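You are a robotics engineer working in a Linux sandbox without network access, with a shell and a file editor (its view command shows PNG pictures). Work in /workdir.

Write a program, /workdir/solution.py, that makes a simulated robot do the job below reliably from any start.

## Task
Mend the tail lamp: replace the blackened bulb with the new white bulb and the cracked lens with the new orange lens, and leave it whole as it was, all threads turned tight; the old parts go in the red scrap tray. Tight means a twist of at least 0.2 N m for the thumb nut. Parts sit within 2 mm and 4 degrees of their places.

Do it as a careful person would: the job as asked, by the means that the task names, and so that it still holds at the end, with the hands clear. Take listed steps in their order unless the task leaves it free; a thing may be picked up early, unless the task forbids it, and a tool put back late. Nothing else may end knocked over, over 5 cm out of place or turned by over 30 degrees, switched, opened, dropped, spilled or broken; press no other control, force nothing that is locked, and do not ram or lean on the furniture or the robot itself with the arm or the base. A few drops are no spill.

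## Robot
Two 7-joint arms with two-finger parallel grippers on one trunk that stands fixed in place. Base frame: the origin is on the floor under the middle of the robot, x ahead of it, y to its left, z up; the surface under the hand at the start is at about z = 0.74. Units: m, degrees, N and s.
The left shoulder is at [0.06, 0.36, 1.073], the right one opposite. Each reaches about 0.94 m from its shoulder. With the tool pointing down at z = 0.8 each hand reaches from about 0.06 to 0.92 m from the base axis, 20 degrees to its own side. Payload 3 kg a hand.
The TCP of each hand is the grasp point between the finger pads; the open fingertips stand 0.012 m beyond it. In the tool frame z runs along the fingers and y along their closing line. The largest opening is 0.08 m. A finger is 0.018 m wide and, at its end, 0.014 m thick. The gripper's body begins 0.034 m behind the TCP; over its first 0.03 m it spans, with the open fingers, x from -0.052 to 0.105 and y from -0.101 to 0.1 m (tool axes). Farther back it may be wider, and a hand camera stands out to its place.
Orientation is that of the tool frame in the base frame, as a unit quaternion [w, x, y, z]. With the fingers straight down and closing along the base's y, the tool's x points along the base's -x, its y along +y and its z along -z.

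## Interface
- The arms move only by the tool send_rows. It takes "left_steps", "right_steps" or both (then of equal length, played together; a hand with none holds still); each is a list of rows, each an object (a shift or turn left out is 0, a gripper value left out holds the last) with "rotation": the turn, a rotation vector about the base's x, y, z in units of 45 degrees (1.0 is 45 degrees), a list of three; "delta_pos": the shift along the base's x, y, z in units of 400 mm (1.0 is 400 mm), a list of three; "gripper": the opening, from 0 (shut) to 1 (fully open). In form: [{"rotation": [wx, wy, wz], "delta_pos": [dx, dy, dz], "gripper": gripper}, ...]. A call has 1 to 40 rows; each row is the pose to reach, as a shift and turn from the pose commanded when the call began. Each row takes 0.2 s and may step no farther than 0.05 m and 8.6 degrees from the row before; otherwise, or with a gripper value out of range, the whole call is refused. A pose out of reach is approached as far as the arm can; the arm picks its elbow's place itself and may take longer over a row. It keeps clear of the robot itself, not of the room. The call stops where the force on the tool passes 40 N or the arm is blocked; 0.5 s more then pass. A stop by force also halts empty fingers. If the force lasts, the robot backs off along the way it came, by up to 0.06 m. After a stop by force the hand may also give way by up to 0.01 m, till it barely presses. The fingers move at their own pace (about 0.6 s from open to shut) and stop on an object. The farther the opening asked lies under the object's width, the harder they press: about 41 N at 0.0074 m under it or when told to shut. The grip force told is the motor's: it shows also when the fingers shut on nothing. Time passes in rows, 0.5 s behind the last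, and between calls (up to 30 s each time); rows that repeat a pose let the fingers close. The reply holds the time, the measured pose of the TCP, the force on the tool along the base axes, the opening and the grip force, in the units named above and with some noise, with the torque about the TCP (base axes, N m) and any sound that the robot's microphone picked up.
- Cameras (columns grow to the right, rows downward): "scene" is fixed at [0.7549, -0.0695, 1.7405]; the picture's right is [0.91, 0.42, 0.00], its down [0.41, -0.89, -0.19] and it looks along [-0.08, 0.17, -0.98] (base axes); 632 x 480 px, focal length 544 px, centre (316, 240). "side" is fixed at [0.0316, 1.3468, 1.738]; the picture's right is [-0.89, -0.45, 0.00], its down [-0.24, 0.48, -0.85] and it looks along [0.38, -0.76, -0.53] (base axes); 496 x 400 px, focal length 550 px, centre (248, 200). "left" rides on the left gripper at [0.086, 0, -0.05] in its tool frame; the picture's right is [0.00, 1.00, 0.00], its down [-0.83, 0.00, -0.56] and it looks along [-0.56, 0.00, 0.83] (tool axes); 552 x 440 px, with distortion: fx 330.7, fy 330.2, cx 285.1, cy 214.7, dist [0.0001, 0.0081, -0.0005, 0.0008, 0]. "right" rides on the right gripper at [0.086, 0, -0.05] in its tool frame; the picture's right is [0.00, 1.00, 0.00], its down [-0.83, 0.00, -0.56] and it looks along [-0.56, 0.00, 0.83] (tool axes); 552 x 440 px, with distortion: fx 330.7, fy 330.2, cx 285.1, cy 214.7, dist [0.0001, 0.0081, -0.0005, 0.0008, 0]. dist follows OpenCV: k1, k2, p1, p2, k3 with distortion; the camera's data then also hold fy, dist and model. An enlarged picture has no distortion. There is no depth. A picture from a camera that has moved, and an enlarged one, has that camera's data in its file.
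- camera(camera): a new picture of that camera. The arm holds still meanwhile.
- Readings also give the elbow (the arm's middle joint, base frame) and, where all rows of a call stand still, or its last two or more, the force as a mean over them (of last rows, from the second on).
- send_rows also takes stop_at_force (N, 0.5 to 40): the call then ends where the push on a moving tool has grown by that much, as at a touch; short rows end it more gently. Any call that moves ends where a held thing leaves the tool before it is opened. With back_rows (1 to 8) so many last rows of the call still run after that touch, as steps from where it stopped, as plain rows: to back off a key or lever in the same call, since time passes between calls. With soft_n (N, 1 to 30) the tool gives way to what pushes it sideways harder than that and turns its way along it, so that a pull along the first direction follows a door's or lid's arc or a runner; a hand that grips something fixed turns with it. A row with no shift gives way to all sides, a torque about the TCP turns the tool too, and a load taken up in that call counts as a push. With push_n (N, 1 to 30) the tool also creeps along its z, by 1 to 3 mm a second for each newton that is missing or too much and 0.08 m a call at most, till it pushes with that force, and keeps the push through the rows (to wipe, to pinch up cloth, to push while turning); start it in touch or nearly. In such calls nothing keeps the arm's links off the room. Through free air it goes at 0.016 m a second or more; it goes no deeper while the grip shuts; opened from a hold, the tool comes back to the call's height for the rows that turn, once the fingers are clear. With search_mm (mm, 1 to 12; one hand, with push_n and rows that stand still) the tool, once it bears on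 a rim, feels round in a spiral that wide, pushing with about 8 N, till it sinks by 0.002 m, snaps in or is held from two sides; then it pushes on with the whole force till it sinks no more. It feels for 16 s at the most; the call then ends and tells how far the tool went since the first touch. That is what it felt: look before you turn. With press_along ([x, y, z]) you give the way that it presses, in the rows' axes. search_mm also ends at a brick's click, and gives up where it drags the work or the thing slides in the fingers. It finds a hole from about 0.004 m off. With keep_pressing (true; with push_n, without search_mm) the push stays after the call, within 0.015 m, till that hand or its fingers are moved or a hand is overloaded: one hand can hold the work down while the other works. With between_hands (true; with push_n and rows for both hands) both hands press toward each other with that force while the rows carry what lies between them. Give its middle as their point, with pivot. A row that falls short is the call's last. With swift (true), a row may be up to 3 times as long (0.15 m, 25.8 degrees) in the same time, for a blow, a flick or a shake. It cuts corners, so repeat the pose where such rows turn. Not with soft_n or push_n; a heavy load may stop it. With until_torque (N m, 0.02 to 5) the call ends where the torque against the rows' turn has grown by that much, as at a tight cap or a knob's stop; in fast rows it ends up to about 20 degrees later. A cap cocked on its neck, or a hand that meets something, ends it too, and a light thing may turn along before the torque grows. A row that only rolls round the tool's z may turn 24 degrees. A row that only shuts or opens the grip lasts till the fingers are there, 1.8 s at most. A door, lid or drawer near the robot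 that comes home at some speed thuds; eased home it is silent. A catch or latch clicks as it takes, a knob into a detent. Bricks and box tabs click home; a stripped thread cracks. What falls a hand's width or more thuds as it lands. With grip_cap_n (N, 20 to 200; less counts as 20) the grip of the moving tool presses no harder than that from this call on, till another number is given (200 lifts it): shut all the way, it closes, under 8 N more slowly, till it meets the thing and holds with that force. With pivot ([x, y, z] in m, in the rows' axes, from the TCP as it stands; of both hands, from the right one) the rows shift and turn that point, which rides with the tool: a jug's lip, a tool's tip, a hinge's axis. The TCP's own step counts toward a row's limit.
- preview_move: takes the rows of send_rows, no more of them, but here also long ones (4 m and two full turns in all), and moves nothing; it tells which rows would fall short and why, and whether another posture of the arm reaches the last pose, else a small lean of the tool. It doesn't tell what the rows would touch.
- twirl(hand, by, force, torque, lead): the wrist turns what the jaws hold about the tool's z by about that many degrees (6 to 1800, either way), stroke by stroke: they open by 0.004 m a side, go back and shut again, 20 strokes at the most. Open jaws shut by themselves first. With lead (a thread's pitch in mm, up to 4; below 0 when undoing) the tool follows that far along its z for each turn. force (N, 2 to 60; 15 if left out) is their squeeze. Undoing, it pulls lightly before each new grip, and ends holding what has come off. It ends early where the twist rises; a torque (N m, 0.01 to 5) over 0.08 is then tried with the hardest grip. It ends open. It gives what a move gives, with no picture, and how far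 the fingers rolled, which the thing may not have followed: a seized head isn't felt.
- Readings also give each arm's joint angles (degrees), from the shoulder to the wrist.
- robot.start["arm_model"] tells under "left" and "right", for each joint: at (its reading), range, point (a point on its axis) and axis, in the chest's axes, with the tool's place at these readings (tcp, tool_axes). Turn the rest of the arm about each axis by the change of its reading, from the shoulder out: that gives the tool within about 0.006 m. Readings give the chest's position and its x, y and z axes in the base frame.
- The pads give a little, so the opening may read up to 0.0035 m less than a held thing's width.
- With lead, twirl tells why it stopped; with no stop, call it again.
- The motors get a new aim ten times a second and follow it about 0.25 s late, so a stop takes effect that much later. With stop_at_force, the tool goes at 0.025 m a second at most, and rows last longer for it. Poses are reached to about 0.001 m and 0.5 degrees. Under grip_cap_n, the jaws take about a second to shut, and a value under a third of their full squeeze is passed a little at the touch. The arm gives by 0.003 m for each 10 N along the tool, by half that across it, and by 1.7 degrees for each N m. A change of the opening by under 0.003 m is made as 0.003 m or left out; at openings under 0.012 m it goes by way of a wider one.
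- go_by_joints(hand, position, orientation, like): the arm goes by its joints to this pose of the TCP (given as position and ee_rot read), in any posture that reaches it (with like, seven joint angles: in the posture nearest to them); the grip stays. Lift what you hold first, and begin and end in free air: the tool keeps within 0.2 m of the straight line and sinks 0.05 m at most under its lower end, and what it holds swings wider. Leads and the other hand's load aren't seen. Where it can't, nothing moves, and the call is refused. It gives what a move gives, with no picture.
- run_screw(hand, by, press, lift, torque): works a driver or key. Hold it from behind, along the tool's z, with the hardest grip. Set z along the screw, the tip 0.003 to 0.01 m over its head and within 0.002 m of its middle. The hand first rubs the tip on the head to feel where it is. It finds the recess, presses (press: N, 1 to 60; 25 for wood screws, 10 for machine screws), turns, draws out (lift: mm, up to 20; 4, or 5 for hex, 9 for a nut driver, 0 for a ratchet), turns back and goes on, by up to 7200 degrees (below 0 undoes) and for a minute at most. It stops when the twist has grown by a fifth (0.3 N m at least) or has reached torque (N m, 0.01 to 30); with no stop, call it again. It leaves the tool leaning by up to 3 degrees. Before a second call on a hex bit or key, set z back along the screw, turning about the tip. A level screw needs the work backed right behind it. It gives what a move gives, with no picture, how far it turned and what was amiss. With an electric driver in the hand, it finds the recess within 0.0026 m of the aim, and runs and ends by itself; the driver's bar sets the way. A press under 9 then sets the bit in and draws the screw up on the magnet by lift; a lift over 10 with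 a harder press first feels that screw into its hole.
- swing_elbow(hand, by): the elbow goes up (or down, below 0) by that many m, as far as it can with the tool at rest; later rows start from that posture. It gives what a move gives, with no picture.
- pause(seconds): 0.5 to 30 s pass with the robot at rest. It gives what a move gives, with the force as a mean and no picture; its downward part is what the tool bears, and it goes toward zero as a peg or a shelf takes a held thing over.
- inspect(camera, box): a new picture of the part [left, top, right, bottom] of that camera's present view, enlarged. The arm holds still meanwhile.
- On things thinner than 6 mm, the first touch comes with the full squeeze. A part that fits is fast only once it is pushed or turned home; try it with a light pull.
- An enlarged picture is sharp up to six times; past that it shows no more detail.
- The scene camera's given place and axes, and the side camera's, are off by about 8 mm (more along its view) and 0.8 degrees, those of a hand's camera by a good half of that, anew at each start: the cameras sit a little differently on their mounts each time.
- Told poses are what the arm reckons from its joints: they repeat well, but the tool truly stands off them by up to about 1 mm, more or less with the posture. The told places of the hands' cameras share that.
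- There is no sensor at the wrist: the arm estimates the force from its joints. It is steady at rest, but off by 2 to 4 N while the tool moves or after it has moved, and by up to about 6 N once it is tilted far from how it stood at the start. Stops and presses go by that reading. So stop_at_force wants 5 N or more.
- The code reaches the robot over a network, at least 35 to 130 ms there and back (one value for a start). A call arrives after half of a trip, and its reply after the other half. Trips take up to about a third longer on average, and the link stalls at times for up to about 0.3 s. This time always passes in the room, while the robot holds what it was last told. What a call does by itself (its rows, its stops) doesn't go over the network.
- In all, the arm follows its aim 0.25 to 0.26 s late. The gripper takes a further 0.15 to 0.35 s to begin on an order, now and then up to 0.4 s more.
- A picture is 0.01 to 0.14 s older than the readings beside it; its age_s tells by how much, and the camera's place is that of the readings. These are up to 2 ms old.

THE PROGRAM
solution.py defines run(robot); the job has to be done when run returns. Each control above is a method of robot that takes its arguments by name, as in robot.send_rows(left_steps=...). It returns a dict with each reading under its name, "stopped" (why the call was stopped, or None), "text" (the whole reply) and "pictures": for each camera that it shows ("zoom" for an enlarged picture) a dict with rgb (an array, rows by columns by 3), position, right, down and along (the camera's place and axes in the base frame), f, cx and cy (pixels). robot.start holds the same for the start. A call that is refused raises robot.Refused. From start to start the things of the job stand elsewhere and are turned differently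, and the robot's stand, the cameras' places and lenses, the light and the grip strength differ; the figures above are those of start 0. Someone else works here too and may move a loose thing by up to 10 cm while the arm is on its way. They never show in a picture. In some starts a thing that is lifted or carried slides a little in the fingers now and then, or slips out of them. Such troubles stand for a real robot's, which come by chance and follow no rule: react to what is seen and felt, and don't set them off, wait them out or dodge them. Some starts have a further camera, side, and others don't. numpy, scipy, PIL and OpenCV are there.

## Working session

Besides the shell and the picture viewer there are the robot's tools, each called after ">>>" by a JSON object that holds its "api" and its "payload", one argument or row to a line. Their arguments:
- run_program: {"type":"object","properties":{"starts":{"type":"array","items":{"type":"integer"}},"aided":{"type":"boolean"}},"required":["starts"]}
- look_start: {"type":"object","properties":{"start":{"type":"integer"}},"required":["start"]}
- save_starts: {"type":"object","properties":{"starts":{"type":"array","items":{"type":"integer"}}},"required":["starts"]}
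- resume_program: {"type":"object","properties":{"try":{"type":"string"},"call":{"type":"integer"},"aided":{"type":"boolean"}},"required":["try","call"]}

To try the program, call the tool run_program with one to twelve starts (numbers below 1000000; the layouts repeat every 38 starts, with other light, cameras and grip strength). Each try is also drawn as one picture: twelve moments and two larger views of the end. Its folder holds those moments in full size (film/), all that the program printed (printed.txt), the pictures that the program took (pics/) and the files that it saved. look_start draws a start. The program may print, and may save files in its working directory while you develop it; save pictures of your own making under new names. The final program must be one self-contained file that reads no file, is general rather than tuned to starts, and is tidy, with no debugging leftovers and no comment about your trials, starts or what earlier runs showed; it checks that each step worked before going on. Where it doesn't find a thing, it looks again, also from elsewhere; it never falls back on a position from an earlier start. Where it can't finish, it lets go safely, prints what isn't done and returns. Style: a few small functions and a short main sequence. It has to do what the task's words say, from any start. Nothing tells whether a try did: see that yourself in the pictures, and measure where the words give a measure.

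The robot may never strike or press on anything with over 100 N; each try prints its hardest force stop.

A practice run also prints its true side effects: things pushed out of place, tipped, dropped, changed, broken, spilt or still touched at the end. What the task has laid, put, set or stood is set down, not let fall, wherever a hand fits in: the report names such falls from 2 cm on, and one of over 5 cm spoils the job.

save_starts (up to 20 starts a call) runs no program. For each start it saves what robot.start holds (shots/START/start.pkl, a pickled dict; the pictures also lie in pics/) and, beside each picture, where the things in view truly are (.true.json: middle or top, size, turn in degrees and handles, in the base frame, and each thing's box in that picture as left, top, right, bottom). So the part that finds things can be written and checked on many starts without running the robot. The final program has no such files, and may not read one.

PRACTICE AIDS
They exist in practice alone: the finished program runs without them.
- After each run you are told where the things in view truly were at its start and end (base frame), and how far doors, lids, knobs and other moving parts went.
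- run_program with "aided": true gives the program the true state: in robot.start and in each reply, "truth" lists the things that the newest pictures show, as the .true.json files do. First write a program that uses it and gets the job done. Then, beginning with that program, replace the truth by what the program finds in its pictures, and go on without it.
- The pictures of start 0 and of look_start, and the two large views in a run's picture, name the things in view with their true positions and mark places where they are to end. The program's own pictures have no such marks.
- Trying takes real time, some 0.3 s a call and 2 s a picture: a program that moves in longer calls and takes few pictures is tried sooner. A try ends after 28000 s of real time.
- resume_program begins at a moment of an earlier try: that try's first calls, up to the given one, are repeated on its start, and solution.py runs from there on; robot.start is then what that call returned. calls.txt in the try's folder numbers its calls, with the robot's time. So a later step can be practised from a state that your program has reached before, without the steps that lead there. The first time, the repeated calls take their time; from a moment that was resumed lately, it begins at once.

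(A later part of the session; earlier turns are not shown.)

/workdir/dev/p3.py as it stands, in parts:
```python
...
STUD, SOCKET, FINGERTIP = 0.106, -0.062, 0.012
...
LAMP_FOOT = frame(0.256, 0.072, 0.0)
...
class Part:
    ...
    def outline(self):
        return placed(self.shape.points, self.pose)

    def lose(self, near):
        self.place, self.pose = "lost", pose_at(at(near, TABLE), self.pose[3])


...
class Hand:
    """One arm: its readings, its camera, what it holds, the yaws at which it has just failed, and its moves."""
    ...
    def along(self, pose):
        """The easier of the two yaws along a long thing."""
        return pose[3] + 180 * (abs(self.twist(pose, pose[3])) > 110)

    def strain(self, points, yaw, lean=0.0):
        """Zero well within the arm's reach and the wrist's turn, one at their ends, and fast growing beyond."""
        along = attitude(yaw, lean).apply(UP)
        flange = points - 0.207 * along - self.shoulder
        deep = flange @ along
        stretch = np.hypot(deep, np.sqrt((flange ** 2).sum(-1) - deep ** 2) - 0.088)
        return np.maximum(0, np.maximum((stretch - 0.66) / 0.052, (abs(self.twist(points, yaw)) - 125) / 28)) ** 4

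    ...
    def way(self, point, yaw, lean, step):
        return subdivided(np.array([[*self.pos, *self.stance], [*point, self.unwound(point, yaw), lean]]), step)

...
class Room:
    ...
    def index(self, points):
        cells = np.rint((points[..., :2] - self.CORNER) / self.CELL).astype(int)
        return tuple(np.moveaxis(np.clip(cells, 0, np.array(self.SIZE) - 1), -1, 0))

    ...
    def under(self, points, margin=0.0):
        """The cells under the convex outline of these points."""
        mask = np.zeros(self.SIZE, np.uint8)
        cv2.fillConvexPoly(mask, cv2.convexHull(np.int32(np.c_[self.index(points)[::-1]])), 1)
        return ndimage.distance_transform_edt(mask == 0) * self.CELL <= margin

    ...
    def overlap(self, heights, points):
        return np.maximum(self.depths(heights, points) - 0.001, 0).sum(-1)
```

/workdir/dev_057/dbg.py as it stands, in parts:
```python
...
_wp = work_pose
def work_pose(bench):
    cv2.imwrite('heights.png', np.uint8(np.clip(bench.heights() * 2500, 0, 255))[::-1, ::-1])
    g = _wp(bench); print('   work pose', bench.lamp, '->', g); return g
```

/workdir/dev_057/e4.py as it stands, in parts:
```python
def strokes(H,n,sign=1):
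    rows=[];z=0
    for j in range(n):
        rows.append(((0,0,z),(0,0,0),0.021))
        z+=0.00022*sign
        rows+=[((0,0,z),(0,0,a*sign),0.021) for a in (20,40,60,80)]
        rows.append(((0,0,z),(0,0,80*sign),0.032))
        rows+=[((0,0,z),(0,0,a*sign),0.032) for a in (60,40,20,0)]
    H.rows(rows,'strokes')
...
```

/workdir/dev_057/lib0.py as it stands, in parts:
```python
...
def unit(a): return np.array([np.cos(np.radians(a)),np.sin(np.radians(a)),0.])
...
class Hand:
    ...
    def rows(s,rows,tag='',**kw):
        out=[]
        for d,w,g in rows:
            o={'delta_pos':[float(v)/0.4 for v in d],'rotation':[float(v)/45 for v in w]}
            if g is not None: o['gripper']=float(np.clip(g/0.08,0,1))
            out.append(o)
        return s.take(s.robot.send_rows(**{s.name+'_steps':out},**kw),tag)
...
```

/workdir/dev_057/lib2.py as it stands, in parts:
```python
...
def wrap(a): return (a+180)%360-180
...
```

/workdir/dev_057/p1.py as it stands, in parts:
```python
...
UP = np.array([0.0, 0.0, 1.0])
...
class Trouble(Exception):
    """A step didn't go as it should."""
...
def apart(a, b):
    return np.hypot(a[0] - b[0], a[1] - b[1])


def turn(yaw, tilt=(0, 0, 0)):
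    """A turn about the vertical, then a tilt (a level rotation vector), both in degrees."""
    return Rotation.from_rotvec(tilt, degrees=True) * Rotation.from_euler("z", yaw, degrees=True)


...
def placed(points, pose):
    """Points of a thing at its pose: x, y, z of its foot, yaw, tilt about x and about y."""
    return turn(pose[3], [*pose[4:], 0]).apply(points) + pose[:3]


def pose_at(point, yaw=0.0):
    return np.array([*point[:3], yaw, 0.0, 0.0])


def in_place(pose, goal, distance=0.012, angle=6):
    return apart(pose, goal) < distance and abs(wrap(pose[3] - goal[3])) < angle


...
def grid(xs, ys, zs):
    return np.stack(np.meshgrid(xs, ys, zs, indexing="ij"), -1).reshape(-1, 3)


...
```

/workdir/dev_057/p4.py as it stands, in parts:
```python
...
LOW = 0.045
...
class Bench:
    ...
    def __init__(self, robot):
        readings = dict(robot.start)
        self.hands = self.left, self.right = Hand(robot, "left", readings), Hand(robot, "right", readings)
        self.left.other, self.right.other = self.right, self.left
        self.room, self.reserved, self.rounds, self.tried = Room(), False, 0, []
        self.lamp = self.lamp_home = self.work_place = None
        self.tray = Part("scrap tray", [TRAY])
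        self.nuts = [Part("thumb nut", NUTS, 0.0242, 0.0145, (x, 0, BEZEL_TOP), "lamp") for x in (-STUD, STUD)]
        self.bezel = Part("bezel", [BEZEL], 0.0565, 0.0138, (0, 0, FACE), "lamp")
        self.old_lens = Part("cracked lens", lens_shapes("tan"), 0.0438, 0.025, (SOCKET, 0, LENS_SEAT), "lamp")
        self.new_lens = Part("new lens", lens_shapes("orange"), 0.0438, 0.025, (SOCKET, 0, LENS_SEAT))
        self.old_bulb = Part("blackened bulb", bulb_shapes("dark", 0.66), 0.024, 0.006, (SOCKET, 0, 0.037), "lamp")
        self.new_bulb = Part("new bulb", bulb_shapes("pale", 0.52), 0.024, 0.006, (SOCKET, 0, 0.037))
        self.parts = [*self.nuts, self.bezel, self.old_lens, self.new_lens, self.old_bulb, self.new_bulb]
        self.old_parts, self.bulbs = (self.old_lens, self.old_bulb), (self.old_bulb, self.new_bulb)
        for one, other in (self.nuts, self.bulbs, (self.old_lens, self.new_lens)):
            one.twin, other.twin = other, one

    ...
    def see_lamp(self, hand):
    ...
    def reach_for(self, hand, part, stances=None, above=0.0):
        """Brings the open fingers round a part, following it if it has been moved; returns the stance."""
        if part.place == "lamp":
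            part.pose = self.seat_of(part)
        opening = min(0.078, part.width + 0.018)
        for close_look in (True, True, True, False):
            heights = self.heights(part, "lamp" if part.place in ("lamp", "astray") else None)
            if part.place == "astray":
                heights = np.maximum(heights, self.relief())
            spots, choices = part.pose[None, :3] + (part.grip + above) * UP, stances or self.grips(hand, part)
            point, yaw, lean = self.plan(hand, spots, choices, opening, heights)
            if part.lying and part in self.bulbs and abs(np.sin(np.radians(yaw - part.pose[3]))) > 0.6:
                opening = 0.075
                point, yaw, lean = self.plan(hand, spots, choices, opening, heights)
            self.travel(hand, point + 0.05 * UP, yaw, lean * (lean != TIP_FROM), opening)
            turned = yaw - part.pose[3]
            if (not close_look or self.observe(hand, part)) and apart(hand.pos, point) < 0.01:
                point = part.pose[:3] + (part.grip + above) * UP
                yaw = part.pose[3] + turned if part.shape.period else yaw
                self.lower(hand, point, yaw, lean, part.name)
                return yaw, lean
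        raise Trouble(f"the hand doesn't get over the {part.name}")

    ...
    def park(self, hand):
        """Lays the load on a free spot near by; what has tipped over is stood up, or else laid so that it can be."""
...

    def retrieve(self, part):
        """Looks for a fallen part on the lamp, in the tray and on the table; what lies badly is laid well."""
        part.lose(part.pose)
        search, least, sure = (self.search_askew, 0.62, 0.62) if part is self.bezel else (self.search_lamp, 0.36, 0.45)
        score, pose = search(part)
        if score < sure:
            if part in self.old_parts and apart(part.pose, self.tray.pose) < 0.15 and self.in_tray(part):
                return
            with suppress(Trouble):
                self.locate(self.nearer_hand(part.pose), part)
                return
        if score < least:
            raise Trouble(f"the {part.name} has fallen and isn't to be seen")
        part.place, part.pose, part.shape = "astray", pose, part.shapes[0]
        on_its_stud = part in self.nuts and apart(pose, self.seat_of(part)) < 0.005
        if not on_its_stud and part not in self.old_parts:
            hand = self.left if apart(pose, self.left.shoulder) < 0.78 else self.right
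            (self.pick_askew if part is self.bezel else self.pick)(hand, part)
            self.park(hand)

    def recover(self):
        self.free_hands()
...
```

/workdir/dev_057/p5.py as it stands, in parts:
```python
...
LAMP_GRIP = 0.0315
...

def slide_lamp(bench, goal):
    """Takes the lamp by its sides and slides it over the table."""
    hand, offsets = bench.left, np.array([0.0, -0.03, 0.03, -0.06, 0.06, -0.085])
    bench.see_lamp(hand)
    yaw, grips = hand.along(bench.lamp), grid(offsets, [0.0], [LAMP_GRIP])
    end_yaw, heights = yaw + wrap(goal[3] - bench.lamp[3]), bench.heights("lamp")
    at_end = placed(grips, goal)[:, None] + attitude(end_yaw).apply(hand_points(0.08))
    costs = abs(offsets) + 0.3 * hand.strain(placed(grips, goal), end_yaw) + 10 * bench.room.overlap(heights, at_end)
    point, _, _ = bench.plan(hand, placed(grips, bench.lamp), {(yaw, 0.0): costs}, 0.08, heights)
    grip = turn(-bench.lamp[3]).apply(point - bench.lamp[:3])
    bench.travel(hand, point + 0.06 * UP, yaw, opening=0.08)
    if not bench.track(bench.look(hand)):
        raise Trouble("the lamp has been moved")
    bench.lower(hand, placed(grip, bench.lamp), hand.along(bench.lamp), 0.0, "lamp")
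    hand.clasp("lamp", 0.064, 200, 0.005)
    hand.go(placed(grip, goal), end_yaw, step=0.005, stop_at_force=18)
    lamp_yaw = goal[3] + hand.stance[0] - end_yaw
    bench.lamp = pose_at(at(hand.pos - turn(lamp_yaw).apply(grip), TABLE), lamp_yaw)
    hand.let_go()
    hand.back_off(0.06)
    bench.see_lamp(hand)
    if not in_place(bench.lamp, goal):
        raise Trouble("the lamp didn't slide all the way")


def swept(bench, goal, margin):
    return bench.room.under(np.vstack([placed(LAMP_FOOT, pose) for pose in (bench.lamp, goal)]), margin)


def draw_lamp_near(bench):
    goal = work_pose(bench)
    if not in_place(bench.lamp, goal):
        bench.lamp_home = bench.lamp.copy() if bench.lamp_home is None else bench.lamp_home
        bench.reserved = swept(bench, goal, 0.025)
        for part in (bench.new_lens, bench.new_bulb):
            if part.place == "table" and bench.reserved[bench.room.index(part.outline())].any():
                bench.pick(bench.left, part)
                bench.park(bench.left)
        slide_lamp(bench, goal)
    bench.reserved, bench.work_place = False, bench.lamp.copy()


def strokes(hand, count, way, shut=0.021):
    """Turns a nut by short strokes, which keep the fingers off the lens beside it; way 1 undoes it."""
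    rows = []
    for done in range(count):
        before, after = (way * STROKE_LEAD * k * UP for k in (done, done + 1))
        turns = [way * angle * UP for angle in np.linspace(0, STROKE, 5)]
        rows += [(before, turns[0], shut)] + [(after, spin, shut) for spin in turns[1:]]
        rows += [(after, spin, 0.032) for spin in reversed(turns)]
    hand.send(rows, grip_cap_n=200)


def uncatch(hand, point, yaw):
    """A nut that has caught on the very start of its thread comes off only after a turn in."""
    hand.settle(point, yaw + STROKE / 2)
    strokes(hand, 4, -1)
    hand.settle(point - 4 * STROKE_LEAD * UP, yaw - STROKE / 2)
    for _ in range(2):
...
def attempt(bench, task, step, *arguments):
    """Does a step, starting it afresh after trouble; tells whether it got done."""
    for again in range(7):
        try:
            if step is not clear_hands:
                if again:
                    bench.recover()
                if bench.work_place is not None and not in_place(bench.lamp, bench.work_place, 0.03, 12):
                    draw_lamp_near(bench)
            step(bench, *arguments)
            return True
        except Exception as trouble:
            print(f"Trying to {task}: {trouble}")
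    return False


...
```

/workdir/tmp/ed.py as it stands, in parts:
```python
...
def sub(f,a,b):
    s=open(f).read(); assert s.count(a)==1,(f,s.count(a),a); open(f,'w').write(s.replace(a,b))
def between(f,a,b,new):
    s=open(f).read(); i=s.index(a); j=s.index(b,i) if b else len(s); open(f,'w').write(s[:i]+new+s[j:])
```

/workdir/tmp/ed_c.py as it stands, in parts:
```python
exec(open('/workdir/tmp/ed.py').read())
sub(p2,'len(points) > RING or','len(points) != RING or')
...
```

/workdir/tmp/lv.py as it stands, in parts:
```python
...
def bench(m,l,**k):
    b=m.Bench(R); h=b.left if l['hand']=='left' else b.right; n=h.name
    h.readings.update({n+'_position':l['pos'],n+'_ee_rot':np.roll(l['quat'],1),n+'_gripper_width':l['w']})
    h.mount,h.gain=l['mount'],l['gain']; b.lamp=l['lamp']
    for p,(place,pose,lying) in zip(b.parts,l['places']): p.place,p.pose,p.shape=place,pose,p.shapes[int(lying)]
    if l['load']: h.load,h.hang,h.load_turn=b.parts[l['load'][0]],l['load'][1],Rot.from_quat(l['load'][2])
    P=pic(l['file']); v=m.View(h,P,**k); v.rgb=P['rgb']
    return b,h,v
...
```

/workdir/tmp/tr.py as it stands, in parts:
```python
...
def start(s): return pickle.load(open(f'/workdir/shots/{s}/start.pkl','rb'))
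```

```bash
cd /workdir && python3 - <<'EOF'
exec(open('/workdir/tmp/ed.py').read())
between(p5, "def work_pose(bench):", "def slide_lamp(bench, goal):", '''def best_slide(bench, heights, drawback):
    """The pose to which the lamp is best slid: by a short, free way, and with the least drawback there."""
    room, lamp = bench.room, bench.lamp
    heights = np.maximum(heights, LOW * (room.inland < 0.01)) * ~room.under(placed(LAMP_FOOT, lamp), 0.008)
    roomy, shifts = ndimage.maximum_filter(heights, 7), grid(0.015 * np.arange(-18, 9), 0.015 * np.arange(-16, 17), [0])
    best, goal = 3.0, None
    for yaw in [lamp[3], *range(-114, -65, 8)]:
        turned, centres = wrap(yaw - lamp[3]), lamp[:3] + shifts
        moved = np.linalg.norm(shifts, axis=1) + 0.001 * abs(turned)
        costs = moved + 0.03 * (moved > 0) + drawback(centres, yaw)
        for stage in np.linspace(0.125, 1, 8):
            foot = lamp[:3] + stage * shifts[:, None] + turn(lamp[3] + stage * turned).apply(LAMP_FOOT)
            costs += 20 * room.overlap(heights, foot)
        costs += 0.3 * room.overlap(roomy, foot) * (moved > 0)
        if costs.min() < best:
            best, goal = costs.min(), pose_at(centres[costs.argmin()], yaw)
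    if goal is None:
        raise Trouble("there is no room to work on the lamp")
    return goal


def work_pose(bench):
    """The nearest pose of the lamp at which both hands can work on it, once loose parts are out of its way."""
    heights = bench.heights("lamp", *bench.parts)
    to_leaflet = ndimage.distance_transform_edt(heights < 0.06) * bench.room.CELL

    def drawback(centres, yaw):
        costs = 0.5 * bench.right.strain(centres + SOCKET * unit(yaw) + 0.05 * UP, yaw + 180)
        for nuts in (centres + x * unit(yaw) + 0.05 * UP for x in (-STUD, STUD)):
            costs += bench.left.strain(nuts, yaw) + 10 * np.maximum(0.135 - to_leaflet[bench.room.index(nuts)], 0)
        return costs + 2 * (abs(wrap(yaw + 90)) > 27)

    return best_slide(bench, heights, drawback)


''')
sub(p5, '''    bench.see_lamp(hand)
    yaw, grips = hand.along(bench.lamp), grid(offsets, [0.0], [LAMP_GRIP])
''', '''    bench.lamp_home = bench.lamp.copy() if bench.lamp_home is None else bench.lamp_home
    bench.see_lamp(hand)
    yaw, grips = hand.along(bench.lamp), grid(offsets, [0.0], [LAMP_GRIP])
''')
between(p5, "def draw_lamp_near(bench):", "def strokes(", '''def draw_lamp_near(bench):
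    goal = work_pose(bench)
    if not in_place(bench.lamp, goal):
        bench.reserved = swept(bench, goal, 0.025)
        for part in bench.parts:
            if part.place == "table" and bench.reserved[bench.room.index(part.outline())].any():
                bench.lay_aside(part)
        slide_lamp(bench, goal)
    bench.reserved, bench.work_place = False, bench.lamp.copy()


def make_room(bench, part, gap):
    """Slides the lamp aside from a part that lies within this gap of it, and lays the part farther off."""
    def gaps(centres, yaw):
        offsets = turn(-yaw).apply(part.outline()[::4]) - turn(-yaw).apply(centres)[:, None]
        return (abs(offsets) - LAMP_FOOT.max(0))[..., :2].max(2).min(1)

    def drawback(centres, yaw):
        return 10 * np.maximum(gap + 0.03 - gaps(centres, yaw), 0) + bench.left.strain(centres + LAMP_GRIP * UP, yaw)

    if part is not None and part.place == "table" and gaps(bench.lamp[None, :3], bench.lamp[3]) < gap:
        goal = best_slide(bench, bench.heights("lamp"), drawback)
        bench.reserved = swept(bench, goal, 0.045)
        slide_lamp(bench, goal)
        bench.lay_aside(part)
        draw_lamp_near(bench)


''')
sub(p5, '''                    bench.recover()
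''', '''                    bench.recover()
                    make_room(bench, bench.sought, 0.012 * again)
''')
sub(p4, "        self.lamp = self.lamp_home = self.work_place = None\n", "        self.lamp = self.lamp_home = self.work_place = self.sought = None\n")
sub(p4, '''        opening = min(0.078, part.width + 0.018)
''', '''        opening, self.sought = min(0.078, part.width + 0.018), part
''')
sub(p4, '''    def retrieve(self, part):
''', '''    def lay_aside(self, part):
        hand = self.left if apart(part.pose, self.left.shoulder) < 0.78 else self.right
        (self.pick_askew if part is self.bezel and part.place == "astray" else self.pick)(hand, part)
        self.park(hand)

    def retrieve(self, part):
''')
sub(p4, '''            hand = self.left if apart(pose, self.left.shoulder) < 0.78 else self.right
            (self.pick_askew if part is self.bezel else self.pick)(hand, part)
            self.park(hand)

    def recover''', '''            self.lay_aside(part)

    def recover''')
EOF
./mk.sh dev/dbg.py; awk 'length>120' dev/p?.py
```

```text
1695 solution.py
```

```bash
cd /workdir && ls runs/057_start3018 runs/057_start3018/pics | head -14; head -c 700 runs/057_start3018/pics/000_left.json; echo
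cat > dev/x7.py <<'EOF'

_send7 = Hand.send
def send7(self, rows, **o):
    if 'rng' not in _S:
        p = np.array(self.robot.start['pictures']['left']['position']) if 'left' in self.robot.start.get('pictures', {}) else np.zeros(3)
        _S['rng'] = np.random.default_rng(int(abs(p).sum() * 1e5) % 99991 + _S.get('seed', 0)); _S['dropped'] = set(); _S['ep'] = {}
        _S['chance'] = 0.0 if any(np.linalg.norm(p - q) < 0.002 for q in _S.get('plain', [])) else _S.get('chance', 0.7)
    if self.load is None:
        _S['ep'].pop(self.name, None); return _send7(self, rows, **o)
    rng, key = _S['rng'], (self.load, _S['step'])
    if self.name not in _S['ep']:
        _S['ep'][self.name] = rng.uniform(0.02, 0.3) if key not in _S['dropped'] and rng.random() < _S['chance'] else 9.0
        if _S['ep'][self.name] == 9.0: _S['dropped'].add(key)
    far = np.cumsum(np.linalg.norm(np.diff([np.zeros(3)] + [r[0] for r in rows], axis=0), axis=1))
    if far[-1] < _S['ep'][self.name] or o:
        _S['ep'][self.name] -= far[-1]; return _send7(self, rows, **o)
    k = int(np.searchsorted(far, _S['ep'][self.name])); _S['ep'].pop(self.name); _S['dropped'].add(key)
    lost, self.load, wide = self.load, None, min(0.08, self.opening + 0.008)
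    cut = list(rows[:k]) + [(r[0], r[1], wide) for r in rows[k:k + 2]]
    cut += cut[-1:] * 2
    try: _send7(self, cut)
    except Trouble: pass
    lost.lose(self.pos); _send7(self, [(np.zeros(3), np.zeros(3), self.load_width + 0.016)])
    print('dropped', lost.name, self.pos, turn(-_S['bench'].lamp[3]).apply(self.pos - _S['bench'].lamp[:3]), '#%d' % _S['n'])
    raise Trouble('DROP')
Hand.send = send7
for _name in ('search_lamp', 'search_askew'):
    def _wrap(f, _name=_name):
        def g(self, part):
            r = f(self, part); tn = _TN.get(part.name, part.name); t = _S['truth'].get(tn) or min(_S['truth'].get('nuts') or [dict(centre=[0,0,0], yaw=0, tilt=0)], key=lambda t: apart(t['centre'], part.pose))
            print('SEARCHED', _name, part.name, round(r[0], 2), r[1], 'true', t['centre'], t['yaw'], t['tilt'], '#%d' % _S['n']); return r
        return g
    setattr(Bench, _name, _wrap(getattr(Bench, _name)))
_bs = best_slide
def best_slide(bench, heights, drawback):
    g = _bs(bench, heights, drawback); print('   slide', _sys._getframe(1).f_code.co_name, bench.lamp, '->', g); return g
_print7 = print
def print(*a, **k):
    if isinstance(a[0], str) and a[0].endswith('DROP'): return _print7(' ' + a[0])
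    _print7(*a, **k)
EOF
```

```text
runs/057_start3018:
calls.txt
film
film.png
pics
printed.txt
solution.py

runs/057_start3018/pics:
000_left.json
000_left.png
000_right.json
000_right.png
000_scene.json
{"position": [0.4264, 0.226, 1.1117], "right": [0.0006, 1.0, 0.0], "down": [0.8277, -0.0005, 0.5611], "along": [0.5611, -0.0003, -0.8278], "f": 330.7, "cx": 285.1, "cy": 214.7, "fy": 330.2, "dist": [0.0001, 0.0081, -0.0005, 0.0008, 0], "model": "radial", "age_s": 0.022}
```

```bash
cd /workdir && echo "_S['plain'] = [np.array([0.4264, 0.226, 1.1117])]" > tmp/opt.py && ./mk.sh dev/dbg.py dev/x7.py tmp/opt.py
```

```text
1736 solution.py
```

>>> {"api": "run_program", "payload": {
  "starts": [3018,2281,2284,2287,2290,2293,2296,2299,2302,2305,2308,2311],
  "aided": true
}}

```text
start 3018: the program ran to its end; ended at 1125 s after 518 calls; force stops 0; side effects: none; picture: runs/058_start3018/film.png
truly, at the start (base frame, m): tail lamp body middle [0.745, 0.054, 0.766], turned -66.0 degrees; orange lens middle [0.602, 0.271, 0.76], turned 162.0 degrees; red lens middle [0.745, 0.054, 0.782], turned -66.0 degrees; white lens middle [0.77, -0.003, 0.782], turned -66.0 degrees; chrome bezel middle [0.745, 0.054, 0.773], turned -66.0 degrees; white bulb middle [0.535, 0.413, 0.751], turned -82.0 degrees; thumb nut middle [0.702, 0.15, 0.786], turned -66.0 degrees; thumb nut middle [0.788, -0.043, 0.786], turned -66.0 degrees; cracked lens middle [0.72, 0.11, 0.782], turned -66.0 degrees; red scrap tray inside top [0.72, -0.205, 0.744], turned -90.0 degrees; red scrap tray middle [0.72, -0.205, 0.755], turned -90.0 degrees; drilled block middle [0.74, 0.385, 0.749], turned -90.0 degrees
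truly, at the end (base frame, m): tail lamp body middle [0.744, 0.054, 0.766], turned -66.0 degrees; orange lens middle [0.719, 0.11, 0.782], turned 164.0 degrees; red lens middle [0.744, 0.054, 0.782], turned -62.0 degrees; white lens middle [0.769, -0.003, 0.782], turned -63.0 degrees; chrome bezel middle [0.744, 0.053, 0.773], turned -66.0 degrees; white bulb middle [0.719, 0.11, 0.768], turned -171.0 degrees; thumb nut middle [0.701, 0.15, 0.786], turned 150.0 degrees; thumb nut middle [0.788, -0.043, 0.786], turned -152.0 degrees; blackened bulb middle [0.726, -0.16, 0.766], turned -74.0 degrees; cracked lens middle [0.719, -0.22, 0.764], turned 0.0 degrees; red scrap tray inside top [0.72, -0.205, 0.744], turned -90.0 degrees; drilled block middle [0.74, 0.385, 0.749], turned -90.0 degrees
Trying to put the bezel back: the bezel doesn't go down over the studs
The tail lamp is mended.

start 2281: the program ran to its end; ended at 1292 s after 648 calls; force stops 0; side effects: none; picture: runs/058_start2281/film.png
truly, at the start (base frame, m): tail lamp body middle [0.643, 0.118, 0.766], turned -106.0 degrees; orange lens middle [0.529, 0.319, 0.76], turned 11.0 degrees; red lens middle [0.643, 0.118, 0.782], turned -106.0 degrees; white lens middle [0.626, 0.058, 0.782], turned -106.0 degrees; chrome bezel middle [0.643, 0.118, 0.773], turned -106.0 degrees; white bulb middle [0.632, 0.356, 0.751], turned -73.0 degrees; thumb nut middle [0.672, 0.22, 0.786], turned -106.0 degrees; thumb nut middle [0.614, 0.016, 0.786], turned -106.0 degrees; cracked lens middle [0.66, 0.177, 0.782], turned -106.0 degrees; red scrap tray inside top [0.67, -0.155, 0.744], turned -90.0 degrees; red scrap tray middle [0.67, -0.155, 0.755], turned -90.0 degrees; drilled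 block middle [0.69, 0.435, 0.749], turned -90.0 degrees
truly, at the end (base frame, m): tail lamp body middle [0.642, 0.115, 0.766], turned -107.0 degrees; orange lens middle [0.659, 0.175, 0.782], turned 19.0 degrees; red lens middle [0.642, 0.115, 0.782], turned -107.0 degrees; white lens middle [0.624, 0.056, 0.782], turned -107.0 degrees; chrome bezel middle [0.641, 0.115, 0.773], turned -107.0 degrees; white bulb middle [0.66, 0.174, 0.768], turned 161.0 degrees; thumb nut middle [0.672, 0.217, 0.786], turned 134.0 degrees; thumb nut middle [0.611, 0.014, 0.786], turned -50.0 degrees; blackened bulb middle [0.686, -0.111, 0.766], turned -92.0 degrees; cracked lens middle [0.67, -0.17, 0.764], turned 144.0 degrees; red scrap tray inside top [0.67, -0.155, 0.744], turned -90.0 degrees; drilled block middle [0.692, 0.435, 0.749], turned -89.0 degrees
The tail lamp is mended.

start 2284: the program ran to its end; ended at 1255 s after 653 calls; force stops 0; side effects: none; picture: runs/058_start2284/film.png
truly, at the start (base frame, m): tail lamp body middle [0.531, 0.089, 0.766], turned -81.0 degrees; orange lens middle [0.677, 0.112, 0.76], turned -179.0 degrees; red lens middle [0.531, 0.089, 0.782], turned -81.0 degrees; white lens middle [0.54, 0.027, 0.782], turned -81.0 degrees; chrome bezel middle [0.531, 0.089, 0.773], turned -81.0 degrees; white bulb middle [0.705, 0.293, 0.751], turned 113.0 degrees; thumb nut middle [0.515, 0.193, 0.786], turned -81.0 degrees; thumb nut middle [0.547, -0.016, 0.786], turned -81.0 degrees; cracked lens middle [0.521, 0.15, 0.782], turned -81.0 degrees; red scrap tray inside top [0.67, -0.155, 0.744], turned -90.0 degrees; red scrap tray middle [0.67, -0.155, 0.755], turned -90.0 degrees; drilled block middle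 [0.69, 0.435, 0.749], turned -90.0 degrees
truly, at the end (base frame, m): tail lamp body middle [0.534, 0.092, 0.766], turned -82.0 degrees; orange lens middle [0.525, 0.153, 0.782], turned -138.0 degrees; red lens middle [0.534, 0.091, 0.782], turned -82.0 degrees; white lens middle [0.543, 0.03, 0.782], turned -82.0 degrees; chrome bezel middle [0.533, 0.091, 0.773], turned -82.0 degrees; white bulb middle [0.525, 0.153, 0.768], turned 120.0 degrees; thumb nut middle [0.519, 0.196, 0.786], turned -139.0 degrees; thumb nut middle [0.549, -0.013, 0.786], turned 155.0 degrees; blackened bulb middle [0.654, -0.118, 0.766], turned -91.0 degrees; cracked lens middle [0.67, -0.179, 0.764], turned 154.0 degrees; red scrap tray inside top [0.67, -0.155, 0.744], turned -90.0 degrees; drilled block middle [0.69, 0.435, 0.749], turned -90.0 degrees
The tail lamp is mended.

start 2287: the program ran to its end; ended at 1337 s after 705 calls; force stops 0; side effects: none; picture: runs/058_start2287/film.png
truly, at the start (base frame, m): tail lamp body middle [0.541, 0.177, 0.766], turned -153.0 degrees; orange lens middle [0.456, 0.345, 0.76], turned -86.0 degrees; red lens middle [0.541, 0.177, 0.782], turned -153.0 degrees; white lens middle [0.486, 0.149, 0.782], turned -153.0 degrees; chrome bezel middle [0.541, 0.177, 0.773], turned -153.0 degrees; white bulb middle [0.495, 0.448, 0.751], turned -111.0 degrees; thumb nut middle [0.635, 0.226, 0.786], turned -153.0 degrees; thumb nut middle [0.446, 0.128, 0.786], turned -153.0 degrees; cracked lens middle [0.596, 0.206, 0.782], turned -153.0 degrees; red scrap tray inside top [0.62, -0.155, 0.744], turned -90.0 degrees; red scrap tray middle [0.62, -0.155, 0.755], turned -90.0 degrees; drilled block middle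 [0.64, 0.435, 0.749], turned -90.0 degrees; tail lamp leaflet middle [0.872, 0.197, 0.873], turned -104.0 degrees
truly, at the end (base frame, m): tail lamp body middle [0.541, 0.177, 0.766], turned -151.0 degrees; orange lens middle [0.596, 0.207, 0.782], turned -155.0 degrees; red lens middle [0.541, 0.177, 0.782], turned -156.0 degrees; white lens middle [0.487, 0.147, 0.782], turned -145.0 degrees; chrome bezel middle [0.541, 0.178, 0.773], turned 29.0 degrees; white bulb middle [0.596, 0.206, 0.768], turned -67.0 degrees; thumb nut middle [0.634, 0.227, 0.786], turned 123.0 degrees; thumb nut middle [0.448, 0.126, 0.786], turned -21.0 degrees; blackened bulb middle [0.627, -0.11, 0.766], turned -48.0 degrees; cracked lens middle [0.62, -0.17, 0.764], turned 115.0 degrees; red scrap tray inside top [0.62, -0.155, 0.744], turned -90.0 degrees; drilled block middle [0.64, 0.435, 0.749], turned -90.0 degrees
The tail lamp is mended.

start 2290: the program ran to its end; ended at 827 s after 429 calls; force stops 0; side effects: none; picture: runs/058_start2290/film.png
truly, at the start (base frame, m): tail lamp body middle [0.773, 0.021, 0.766], turned -55.0 degrees; orange lens middle [0.599, 0.257, 0.76], turned 151.0 degrees; red lens middle [0.773, 0.021, 0.782], turned -55.0 degrees; white lens middle [0.809, -0.03, 0.782], turned -55.0 degrees; chrome bezel middle [0.773, 0.021, 0.773], turned -55.0 degrees; white bulb middle [0.672, 0.247, 0.751], turned 52.0 degrees; thumb nut middle [0.713, 0.109, 0.786], turned -55.0 degrees; thumb nut middle [0.834, -0.066, 0.786], turned -55.0 degrees; cracked lens middle [0.738, 0.072, 0.782], turned -55.0 degrees; red scrap tray inside top [0.77, -0.255, 0.744], turned -90.0 degrees; red scrap tray middle [0.77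, -0.255, 0.755], turned -90.0 degrees; drilled block middle [0.79, 0.335, 0.749], turned -90.0 degrees
truly, at the end (base frame, m): tail lamp body middle [0.779, 0.08, 0.766], turned -90.0 degrees; orange lens middle [0.586, 0.25, 0.76], turned 158.0 degrees; red lens middle [0.779, 0.079, 0.782], turned -90.0 degrees; white lens middle [0.78, 0.018, 0.782], turned -90.0 degrees; chrome bezel middle [0.675, 0.415, 0.745], turned -73.0 degrees; white bulb middle [0.592, 0.32, 0.751], turned 20.0 degrees; thumb nut middle [0.563, 0.308, 0.747], turned -162.0 degrees; thumb nut middle [0.681, 0.23, 0.747], turned -10.0 degrees; blackened bulb middle [0.78, 0.149, 0.773], turned 160.0 degrees; cracked lens middle [0.768, -0.24, 0.764], turned 1.0 degrees; red scrap tray inside top [0.77, -0.255, 0.744], turned -90.0 degrees
Trying to scrap the blackened bulb: the hand met something on its way to the blackened bulb
Trying to scrap the blackened bulb: the blackened bulb isn't to be seen
Trying to scrap the blackened bulb: the blackened bulb isn't to be seen
Trying to scrap the blackened bulb: the blackened bulb isn't to be seen
Trying to scrap the blackened bulb: the blackened bulb isn't to be seen
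Not done: scrap the blackened bulb; fit the new bulb; fit the new lens; put the bezel back; screw a thumb nut tight; screw a thumb nut tight; put the lamp back

start 2293: the program ran to its end; ended at 1289 s after 623 calls; force stops 0; side effects: none; picture: runs/058_start2293/film.png
truly, at the start (base frame, m): tail lamp body middle [0.814, 0.099, 0.766], turned -102.0 degrees; orange lens middle [0.708, 0.304, 0.76], turned -3.0 degrees; red lens middle [0.814, 0.099, 0.782], turned -102.0 degrees; white lens middle [0.802, 0.039, 0.782], turned -102.0 degrees; chrome bezel middle [0.814, 0.099, 0.773], turned -102.0 degrees; white bulb middle [0.785, 0.278, 0.751], turned -99.0 degrees; thumb nut middle [0.836, 0.203, 0.786], turned -102.0 degrees; thumb nut middle [0.793, -0.004, 0.786], turned -102.0 degrees; cracked lens middle [0.827, 0.16, 0.782], turned -102.0 degrees; red scrap tray inside top [0.82, -0.155, 0.744], turned -90.0 degrees; red scrap tray middle [0.82, -0.155, 0.755], turned -90.0 degrees; drilled block middle [0.84, 0.435, 0.749], turned -90.0 degrees
truly, at the end (base frame, m): tail lamp body middle [0.812, 0.097, 0.766], turned -102.0 degrees; orange lens middle [0.825, 0.158, 0.782], turned 15.0 degrees; red lens middle [0.812, 0.097, 0.782], turned -103.0 degrees; white lens middle [0.799, 0.036, 0.782], turned -102.0 degrees; chrome bezel middle [0.812, 0.097, 0.773], turned 77.0 degrees; thumb nut middle [0.835, 0.2, 0.786], turned -105.0 degrees; thumb nut middle [0.789, -0.007, 0.786], turned 22.0 degrees; blackened bulb middle [0.791, -0.126, 0.766], turned -89.0 degrees; cracked lens middle [0.815, -0.169, 0.764], turned 66.0 degrees; red scrap tray inside top [0.816, -0.154, 0.744], turned -89.0 degrees
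The tail lamp is mended.

start 2296: the program ran to its end; ended at 925 s after 510 calls; force stops 0; side effects: none; picture: runs/058_start2296/film.png
truly, at the start (base frame, m): tail lamp body middle [0.745, 0.054, 0.766], turned -66.0 degrees; orange lens middle [0.602, 0.271, 0.76], turned 162.0 degrees; red lens middle [0.745, 0.054, 0.782], turned -66.0 degrees; white lens middle [0.77, -0.003, 0.782], turned -66.0 degrees; chrome bezel middle [0.745, 0.054, 0.773], turned -66.0 degrees; white bulb middle [0.535, 0.413, 0.751], turned -82.0 degrees; thumb nut middle [0.702, 0.151, 0.786], turned -66.0 degrees; thumb nut middle [0.788, -0.043, 0.786], turned -66.0 degrees; cracked lens middle [0.72, 0.11, 0.782], turned -66.0 degrees; red scrap tray inside top [0.72, -0.205, 0.744], turned -90.0 degrees; drilled block middle [0.74, 0.385, 0.749], turned -90.0 degrees; red scrap tray middle [0.72, -0.205, 0.755], turned -90.0 degrees
truly, at the end (base frame, m): tail lamp body middle [0.658, 0.081, 0.766], turned -66.0 degrees; orange lens middle [0.633, 0.138, 0.782], turned 173.0 degrees; red lens middle [0.658, 0.081, 0.782], turned -65.0 degrees; white lens middle [0.684, 0.024, 0.782], turned -65.0 degrees; chrome bezel middle [0.598, 0.321, 0.753], turned -70.0 degrees; white bulb middle [0.632, 0.137, 0.768], turned -169.0 degrees; thumb nut middle [0.586, 0.317, 0.748], turned -56.0 degrees; thumb nut middle [0.57, -0.065, 0.747], turned -127.0 degrees; blackened bulb middle [0.735, -0.16, 0.755], turned -18.0 degrees; cracked lens middle [0.72, -0.219, 0.764], turned 59.0 degrees; red scrap tray inside top [0.72, -0.205, 0.744], turned -90.0 degrees; drilled block middle [0.74, 0.385, 0.749], turned -90.0 degrees
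Trying to put the bezel back: the hand met something on its way to the bezel
Trying to put the bezel back: the hand met something on its way to the bezel
Trying to put the bezel back: the hand met something on its way to the bezel
Trying to put the bezel back: the hand met something on its way to the bezel
Trying to put the bezel back: the hand met something on its way to the bezel
Trying to put the bezel back: the hand met something on its way to the bezel
Not done: put the bezel back; screw a thumb nut tight; screw a thumb nut tight; put the lamp back

start 2299: the program ran to its end; ended at 902 s after 480 calls; force stops 0; side effects: none; picture: runs/058_start2299/film.png
truly, at the start (base frame, m): tail lamp body middle [0.715, 0.007, 0.766], turned -65.0 degrees; orange lens middle [0.549, 0.044, 0.76], turned -142.0 degrees; red lens middle [0.715, 0.007, 0.782], turned -65.0 degrees; white lens middle [0.742, -0.049, 0.782], turned -65.0 degrees; chrome bezel middle [0.715, 0.007, 0.773], turned -65.0 degrees; white bulb middle [0.593, 0.325, 0.751], turned 7.0 degrees; thumb nut middle [0.67, 0.103, 0.786], turned -65.0 degrees; thumb nut middle [0.76, -0.089, 0.786], turned -65.0 degrees; cracked lens middle [0.689, 0.063, 0.782], turned -65.0 degrees; red scrap tray inside top [0.67, -0.255, 0.744], turned -90.0 degrees; drilled block middle [0.69, 0.335, 0.749], turned -90.0 degrees; red scrap tray middle [0.67, -0.255, 0.755], turned -90.0 degrees
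truly, at the end (base frame, m): tail lamp body middle [0.653, 0.025, 0.766], turned -113.0 degrees; orange lens middle [0.533, 0.001, 0.76], turned -131.0 degrees; red lens middle [0.653, 0.025, 0.782], turned -113.0 degrees; white lens middle [0.629, -0.032, 0.782], turned -113.0 degrees; chrome bezel middle [0.526, 0.218, 0.745], turned -89.0 degrees; white bulb middle [0.593, 0.325, 0.751], turned 7.0 degrees; thumb nut middle [0.601, 0.221, 0.747], turned -48.0 degrees; thumb nut middle [0.512, -0.126, 0.747], turned 13.0 degrees; blackened bulb middle [0.677, 0.095, 0.773], turned -142.0 degrees; cracked lens middle [0.676, -0.231, 0.768], turned 117.0 degrees; red scrap tray inside top [0.67, -0.255, 0.744], turned -90.0 degrees; drilled block middle [0.69, 0.335, 0.749], turned -90.0 degrees; red scrap tray middle [0.67, -0.255, 0.755], turned -90.0 degrees
Trying to scrap the blackened bulb: the blackened bulb has fallen and isn't to be seen
Trying to scrap the blackened bulb: the blackened bulb has fallen and isn't to be seen
Trying to scrap the blackened bulb: the blackened bulb has fallen and isn't to be seen
Trying to scrap the blackened bulb: the blackened bulb has fallen and isn't to be seen
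Trying to scrap the blackened bulb: the blackened bulb has fallen and isn't to be seen
Trying to scrap the blackened bulb: the blackened bulb has fallen and isn't to be seen
Not done: scrap the blackened bulb; fit the new bulb; fit the new lens; put the bezel back; screw a thumb nut tight; screw a thumb nut tight; put the lamp back

start 2302: the program ran to its end; ended at 819 s after 390 calls; force stops 0; side effects: none; picture: runs/058_start2302/film.png
truly, at the start (base frame, m): tail lamp body middle [0.703, 0.143, 0.766], turned -114.0 degrees; orange lens middle [0.689, 0.482, 0.76], turned -156.0 degrees; red lens middle [0.703, 0.143, 0.782], turned -114.0 degrees; white lens middle [0.678, 0.086, 0.782], turned -114.0 degrees; chrome bezel middle [0.703, 0.143, 0.773], turned -114.0 degrees; white bulb middle [0.843, 0.286, 0.751], turned -24.0 degrees; thumb nut middle [0.746, 0.24, 0.786], turned -114.0 degrees; thumb nut middle [0.66, 0.046, 0.786], turned -114.0 degrees; cracked lens middle [0.728, 0.2, 0.782], turned -114.0 degrees; red scrap tray inside top [0.77, -0.155, 0.744], turned -90.0 degrees; drilled block middle [0.79, 0.435, 0.749], turned -90.0 degrees; red scrap tray middle [0.77, -0.155, 0.755], turned -90.0 degrees
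truly, at the end (base frame, m): tail lamp body middle [0.629, 0.073, 0.766], turned -107.0 degrees; orange lens middle [0.689, 0.482, 0.76], turned -156.0 degrees; red lens middle [0.629, 0.072, 0.782], turned -108.0 degrees; white lens middle [0.612, 0.013, 0.782], turned -109.0 degrees; chrome bezel middle [0.615, 0.43, 0.745], turned -107.0 degrees; white bulb middle [0.843, 0.286, 0.751], turned -24.0 degrees; thumb nut middle [0.645, 0.28, 0.747], turned -129.0 degrees; thumb nut middle [0.66, 0.341, 0.747], turned 141.0 degrees; blackened bulb middle [0.646, 0.128, 0.772], turned -172.0 degrees; cracked lens middle [0.769, -0.141, 0.764], turned 3.0 degrees; red scrap tray inside top [0.77, -0.155, 0.744], turned -90.0 degrees
Trying to scrap the blackened bulb: the blackened bulb has fallen and isn't to be seen
Trying to scrap the blackened bulb: the blackened bulb has fallen and isn't to be seen
Trying to scrap the blackened bulb: the blackened bulb has fallen and isn't to be seen
Trying to scrap the blackened bulb: the blackened bulb has fallen and isn't to be seen
Trying to scrap the blackened bulb: the blackened bulb has fallen and isn't to be seen
Trying to scrap the blackened bulb: the blackened bulb has fallen and isn't to be seen
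Not done: scrap the blackened bulb; fit the new bulb; fit the new lens; put the bezel back; screw a thumb nut tight; screw a thumb nut tight; put the lamp back

start 2305: the program ran to its end; ended at 1220 s after 644 calls; force stops 0; side effects: none; picture: runs/058_start2305/film.png
truly, at the start (base frame, m): tail lamp body middle [0.641, 0.075, 0.766], turned -99.0 degrees; orange lens middle [0.605, 0.342, 0.76], turned 42.0 degrees; red lens middle [0.641, 0.075, 0.782], turned -99.0 degrees; white lens middle [0.631, 0.014, 0.782], turned -99.0 degrees; chrome bezel middle [0.641, 0.075, 0.773], turned -99.0 degrees; white bulb middle [0.688, 0.26, 0.751], turned 102.0 degrees; thumb nut middle [0.657, 0.18, 0.786], turned -99.0 degrees; thumb nut middle [0.624, -0.029, 0.786], turned -99.0 degrees; cracked lens middle [0.651, 0.137, 0.782], turned -99.0 degrees; red scrap tray inside top [0.72, -0.155, 0.744], turned -90.0 degrees; red scrap tray middle [0.72, -0.155, 0.755], turned -90.0 degrees; tail lamp leaflet middle [0.932, 0.111, 0.873], turned -90.0 degrees; drilled block middle [0.74, 0.435, 0.749], turned -90.0 degrees
truly, at the end (base frame, m): tail lamp body middle [0.641, 0.074, 0.766], turned -99.0 degrees; orange lens middle [0.651, 0.135, 0.782], turned 55.0 degrees; red lens middle [0.641, 0.074, 0.782], turned -100.0 degrees; white lens middle [0.631, 0.012, 0.782], turned -99.0 degrees; chrome bezel middle [0.641, 0.073, 0.773], turned -100.0 degrees; white bulb middle [0.651, 0.135, 0.768], turned 43.0 degrees; thumb nut middle [0.659, 0.179, 0.786], turned 97.0 degrees; thumb nut middle [0.624, -0.03, 0.786], turned 143.0 degrees; blackened bulb middle [0.728, -0.119, 0.766], turned -8.0 degrees; cracked lens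 middle [0.703, -0.165, 0.764], turned -57.0 degrees; red scrap tray inside top [0.72, -0.155, 0.744], turned -90.0 degrees; drilled block middle [0.74, 0.435, 0.749], turned -90.0 degrees
The tail lamp is mended.

start 2308: the program ran to its end; ended at 748 s after 350 calls; force stops 0; side effects: none; picture: runs/058_start2308/film.png
truly, at the start (base frame, m): tail lamp body middle [0.571, -0.009, 0.766], turned -80.0 degrees; orange lens middle [0.459, 0.349, 0.76], turned 19.0 degrees; red lens middle [0.571, -0.009, 0.782], turned -80.0 degrees; white lens middle [0.582, -0.07, 0.782], turned -80.0 degrees; chrome bezel middle [0.571, -0.009, 0.773], turned -80.0 degrees; white bulb middle [0.538, 0.274, 0.751], turned 2.0 degrees; thumb nut middle [0.553, 0.095, 0.786], turned -80.0 degrees; thumb nut middle [0.589, -0.114, 0.786], turned -80.0 degrees; cracked lens middle [0.56, 0.052, 0.782], turned -80.0 degrees; red scrap tray inside top [0.62, -0.255, 0.744], turned -90.0 degrees; red scrap tray middle [0.62, -0.255, 0.755], turned -90.0 degrees; drilled block middle [0.64, 0.335, 0.749], turned -90.0 degrees
truly, at the end (base frame, m): tail lamp body middle [0.57, -0.009, 0.766], turned -80.0 degrees; orange lens middle [0.459, 0.349, 0.76], turned 19.0 degrees; red lens middle [0.57, -0.009, 0.782], turned -80.0 degrees; white lens middle [0.58, -0.07, 0.782], turned -80.0 degrees; chrome bezel middle [0.705, 0.175, 0.745], turned 75.0 degrees; white bulb middle [0.538, 0.274, 0.751], turned 2.0 degrees; thumb nut middle [0.556, 0.19, 0.747], turned -57.0 degrees; thumb nut middle [0.467, -0.11, 0.747], turned 22.0 degrees; blackened bulb middle [0.559, 0.052, 0.768], turned -80.0 degrees; cracked lens middle [0.612, -0.152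, 0.76], turned 100.0 degrees; red scrap tray inside top [0.62, -0.255, 0.744], turned -90.0 degrees; drilled block middle [0.64, 0.335, 0.749], turned -90.0 degrees; red scrap tray middle [0.62, -0.255, 0.755], turned -90.0 degrees
Trying to scrap the cracked lens: the cracked lens has fallen and isn't to be seen
Trying to scrap the cracked lens: the cracked lens has fallen and isn't to be seen
Trying to scrap the cracked lens: the cracked lens has fallen and isn't to be seen
Trying to scrap the cracked lens: the cracked lens has fallen and isn't to be seen
Trying to scrap the cracked lens: the cracked lens has fallen and isn't to be seen
Trying to scrap the cracked lens: the cracked lens has fallen and isn't to be seen
Not done: scrap the cracked lens; loosen the blackened bulb; scrap the blackened bulb; fit the new bulb; fit the new lens; put the bezel back; screw a thumb nut tight; screw a thumb nut tight; put the lamp back

start 2311: the program ran to its end; ended at 1368 s after 694 calls; force stops 0; side effects: none; picture: runs/058_start2311/film.png
truly, at the start (base frame, m): tail lamp body middle [0.764, 0.102, 0.766], turned -111.0 degrees; orange lens middle [0.605, 0.353, 0.76], turned 45.0 degrees; red lens middle [0.764, 0.102, 0.782], turned -111.0 degrees; white lens middle [0.742, 0.044, 0.782], turned -111.0 degrees; chrome bezel middle [0.764, 0.102, 0.773], turned -111.0 degrees; white bulb middle [0.919, 0.183, 0.751], turned -9.0 degrees; thumb nut middle [0.802, 0.201, 0.786], turned -111.0 degrees; thumb nut middle [0.726, 0.003, 0.786], turned -111.0 degrees; cracked lens middle [0.786, 0.16, 0.782], turned -111.0 degrees; red scrap tray inside top [0.77, -0.155, 0.744], turned -90.0 degrees; red scrap tray middle [0.77, -0.155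, 0.755], turned -90.0 degrees; drilled block middle [0.79, 0.435, 0.749], turned -90.0 degrees
truly, at the end (base frame, m): tail lamp body middle [0.762, 0.1, 0.766], turned -111.0 degrees; orange lens middle [0.784, 0.158, 0.782], turned 42.0 degrees; red lens middle [0.761, 0.1, 0.782], turned -111.0 degrees; white lens middle [0.74, 0.042, 0.782], turned -111.0 degrees; chrome bezel middle [0.761, 0.1, 0.773], turned -111.0 degrees; white bulb middle [0.784, 0.158, 0.768], turned -72.0 degrees; thumb nut middle [0.799, 0.2, 0.786], turned 144.0 degrees; thumb nut middle [0.724, 0.001, 0.786], turned -153.0 degrees; blackened bulb middle [0.754, -0.111, 0.766], turned -48.0 degrees; cracked lens middle [0.77, -0.171, 0.764], turned -79.0 degrees; red scrap tray inside top [0.77, -0.155, 0.744], turned -90.0 degrees
Trying to fit the new bulb: the hand doesn't reach the place for the new bulb
Trying to fit the new bulb: the hand doesn't reach the place for the new bulb
Trying to put the lamp back: the lamp didn't slide all the way
The tail lamp is mended.
```

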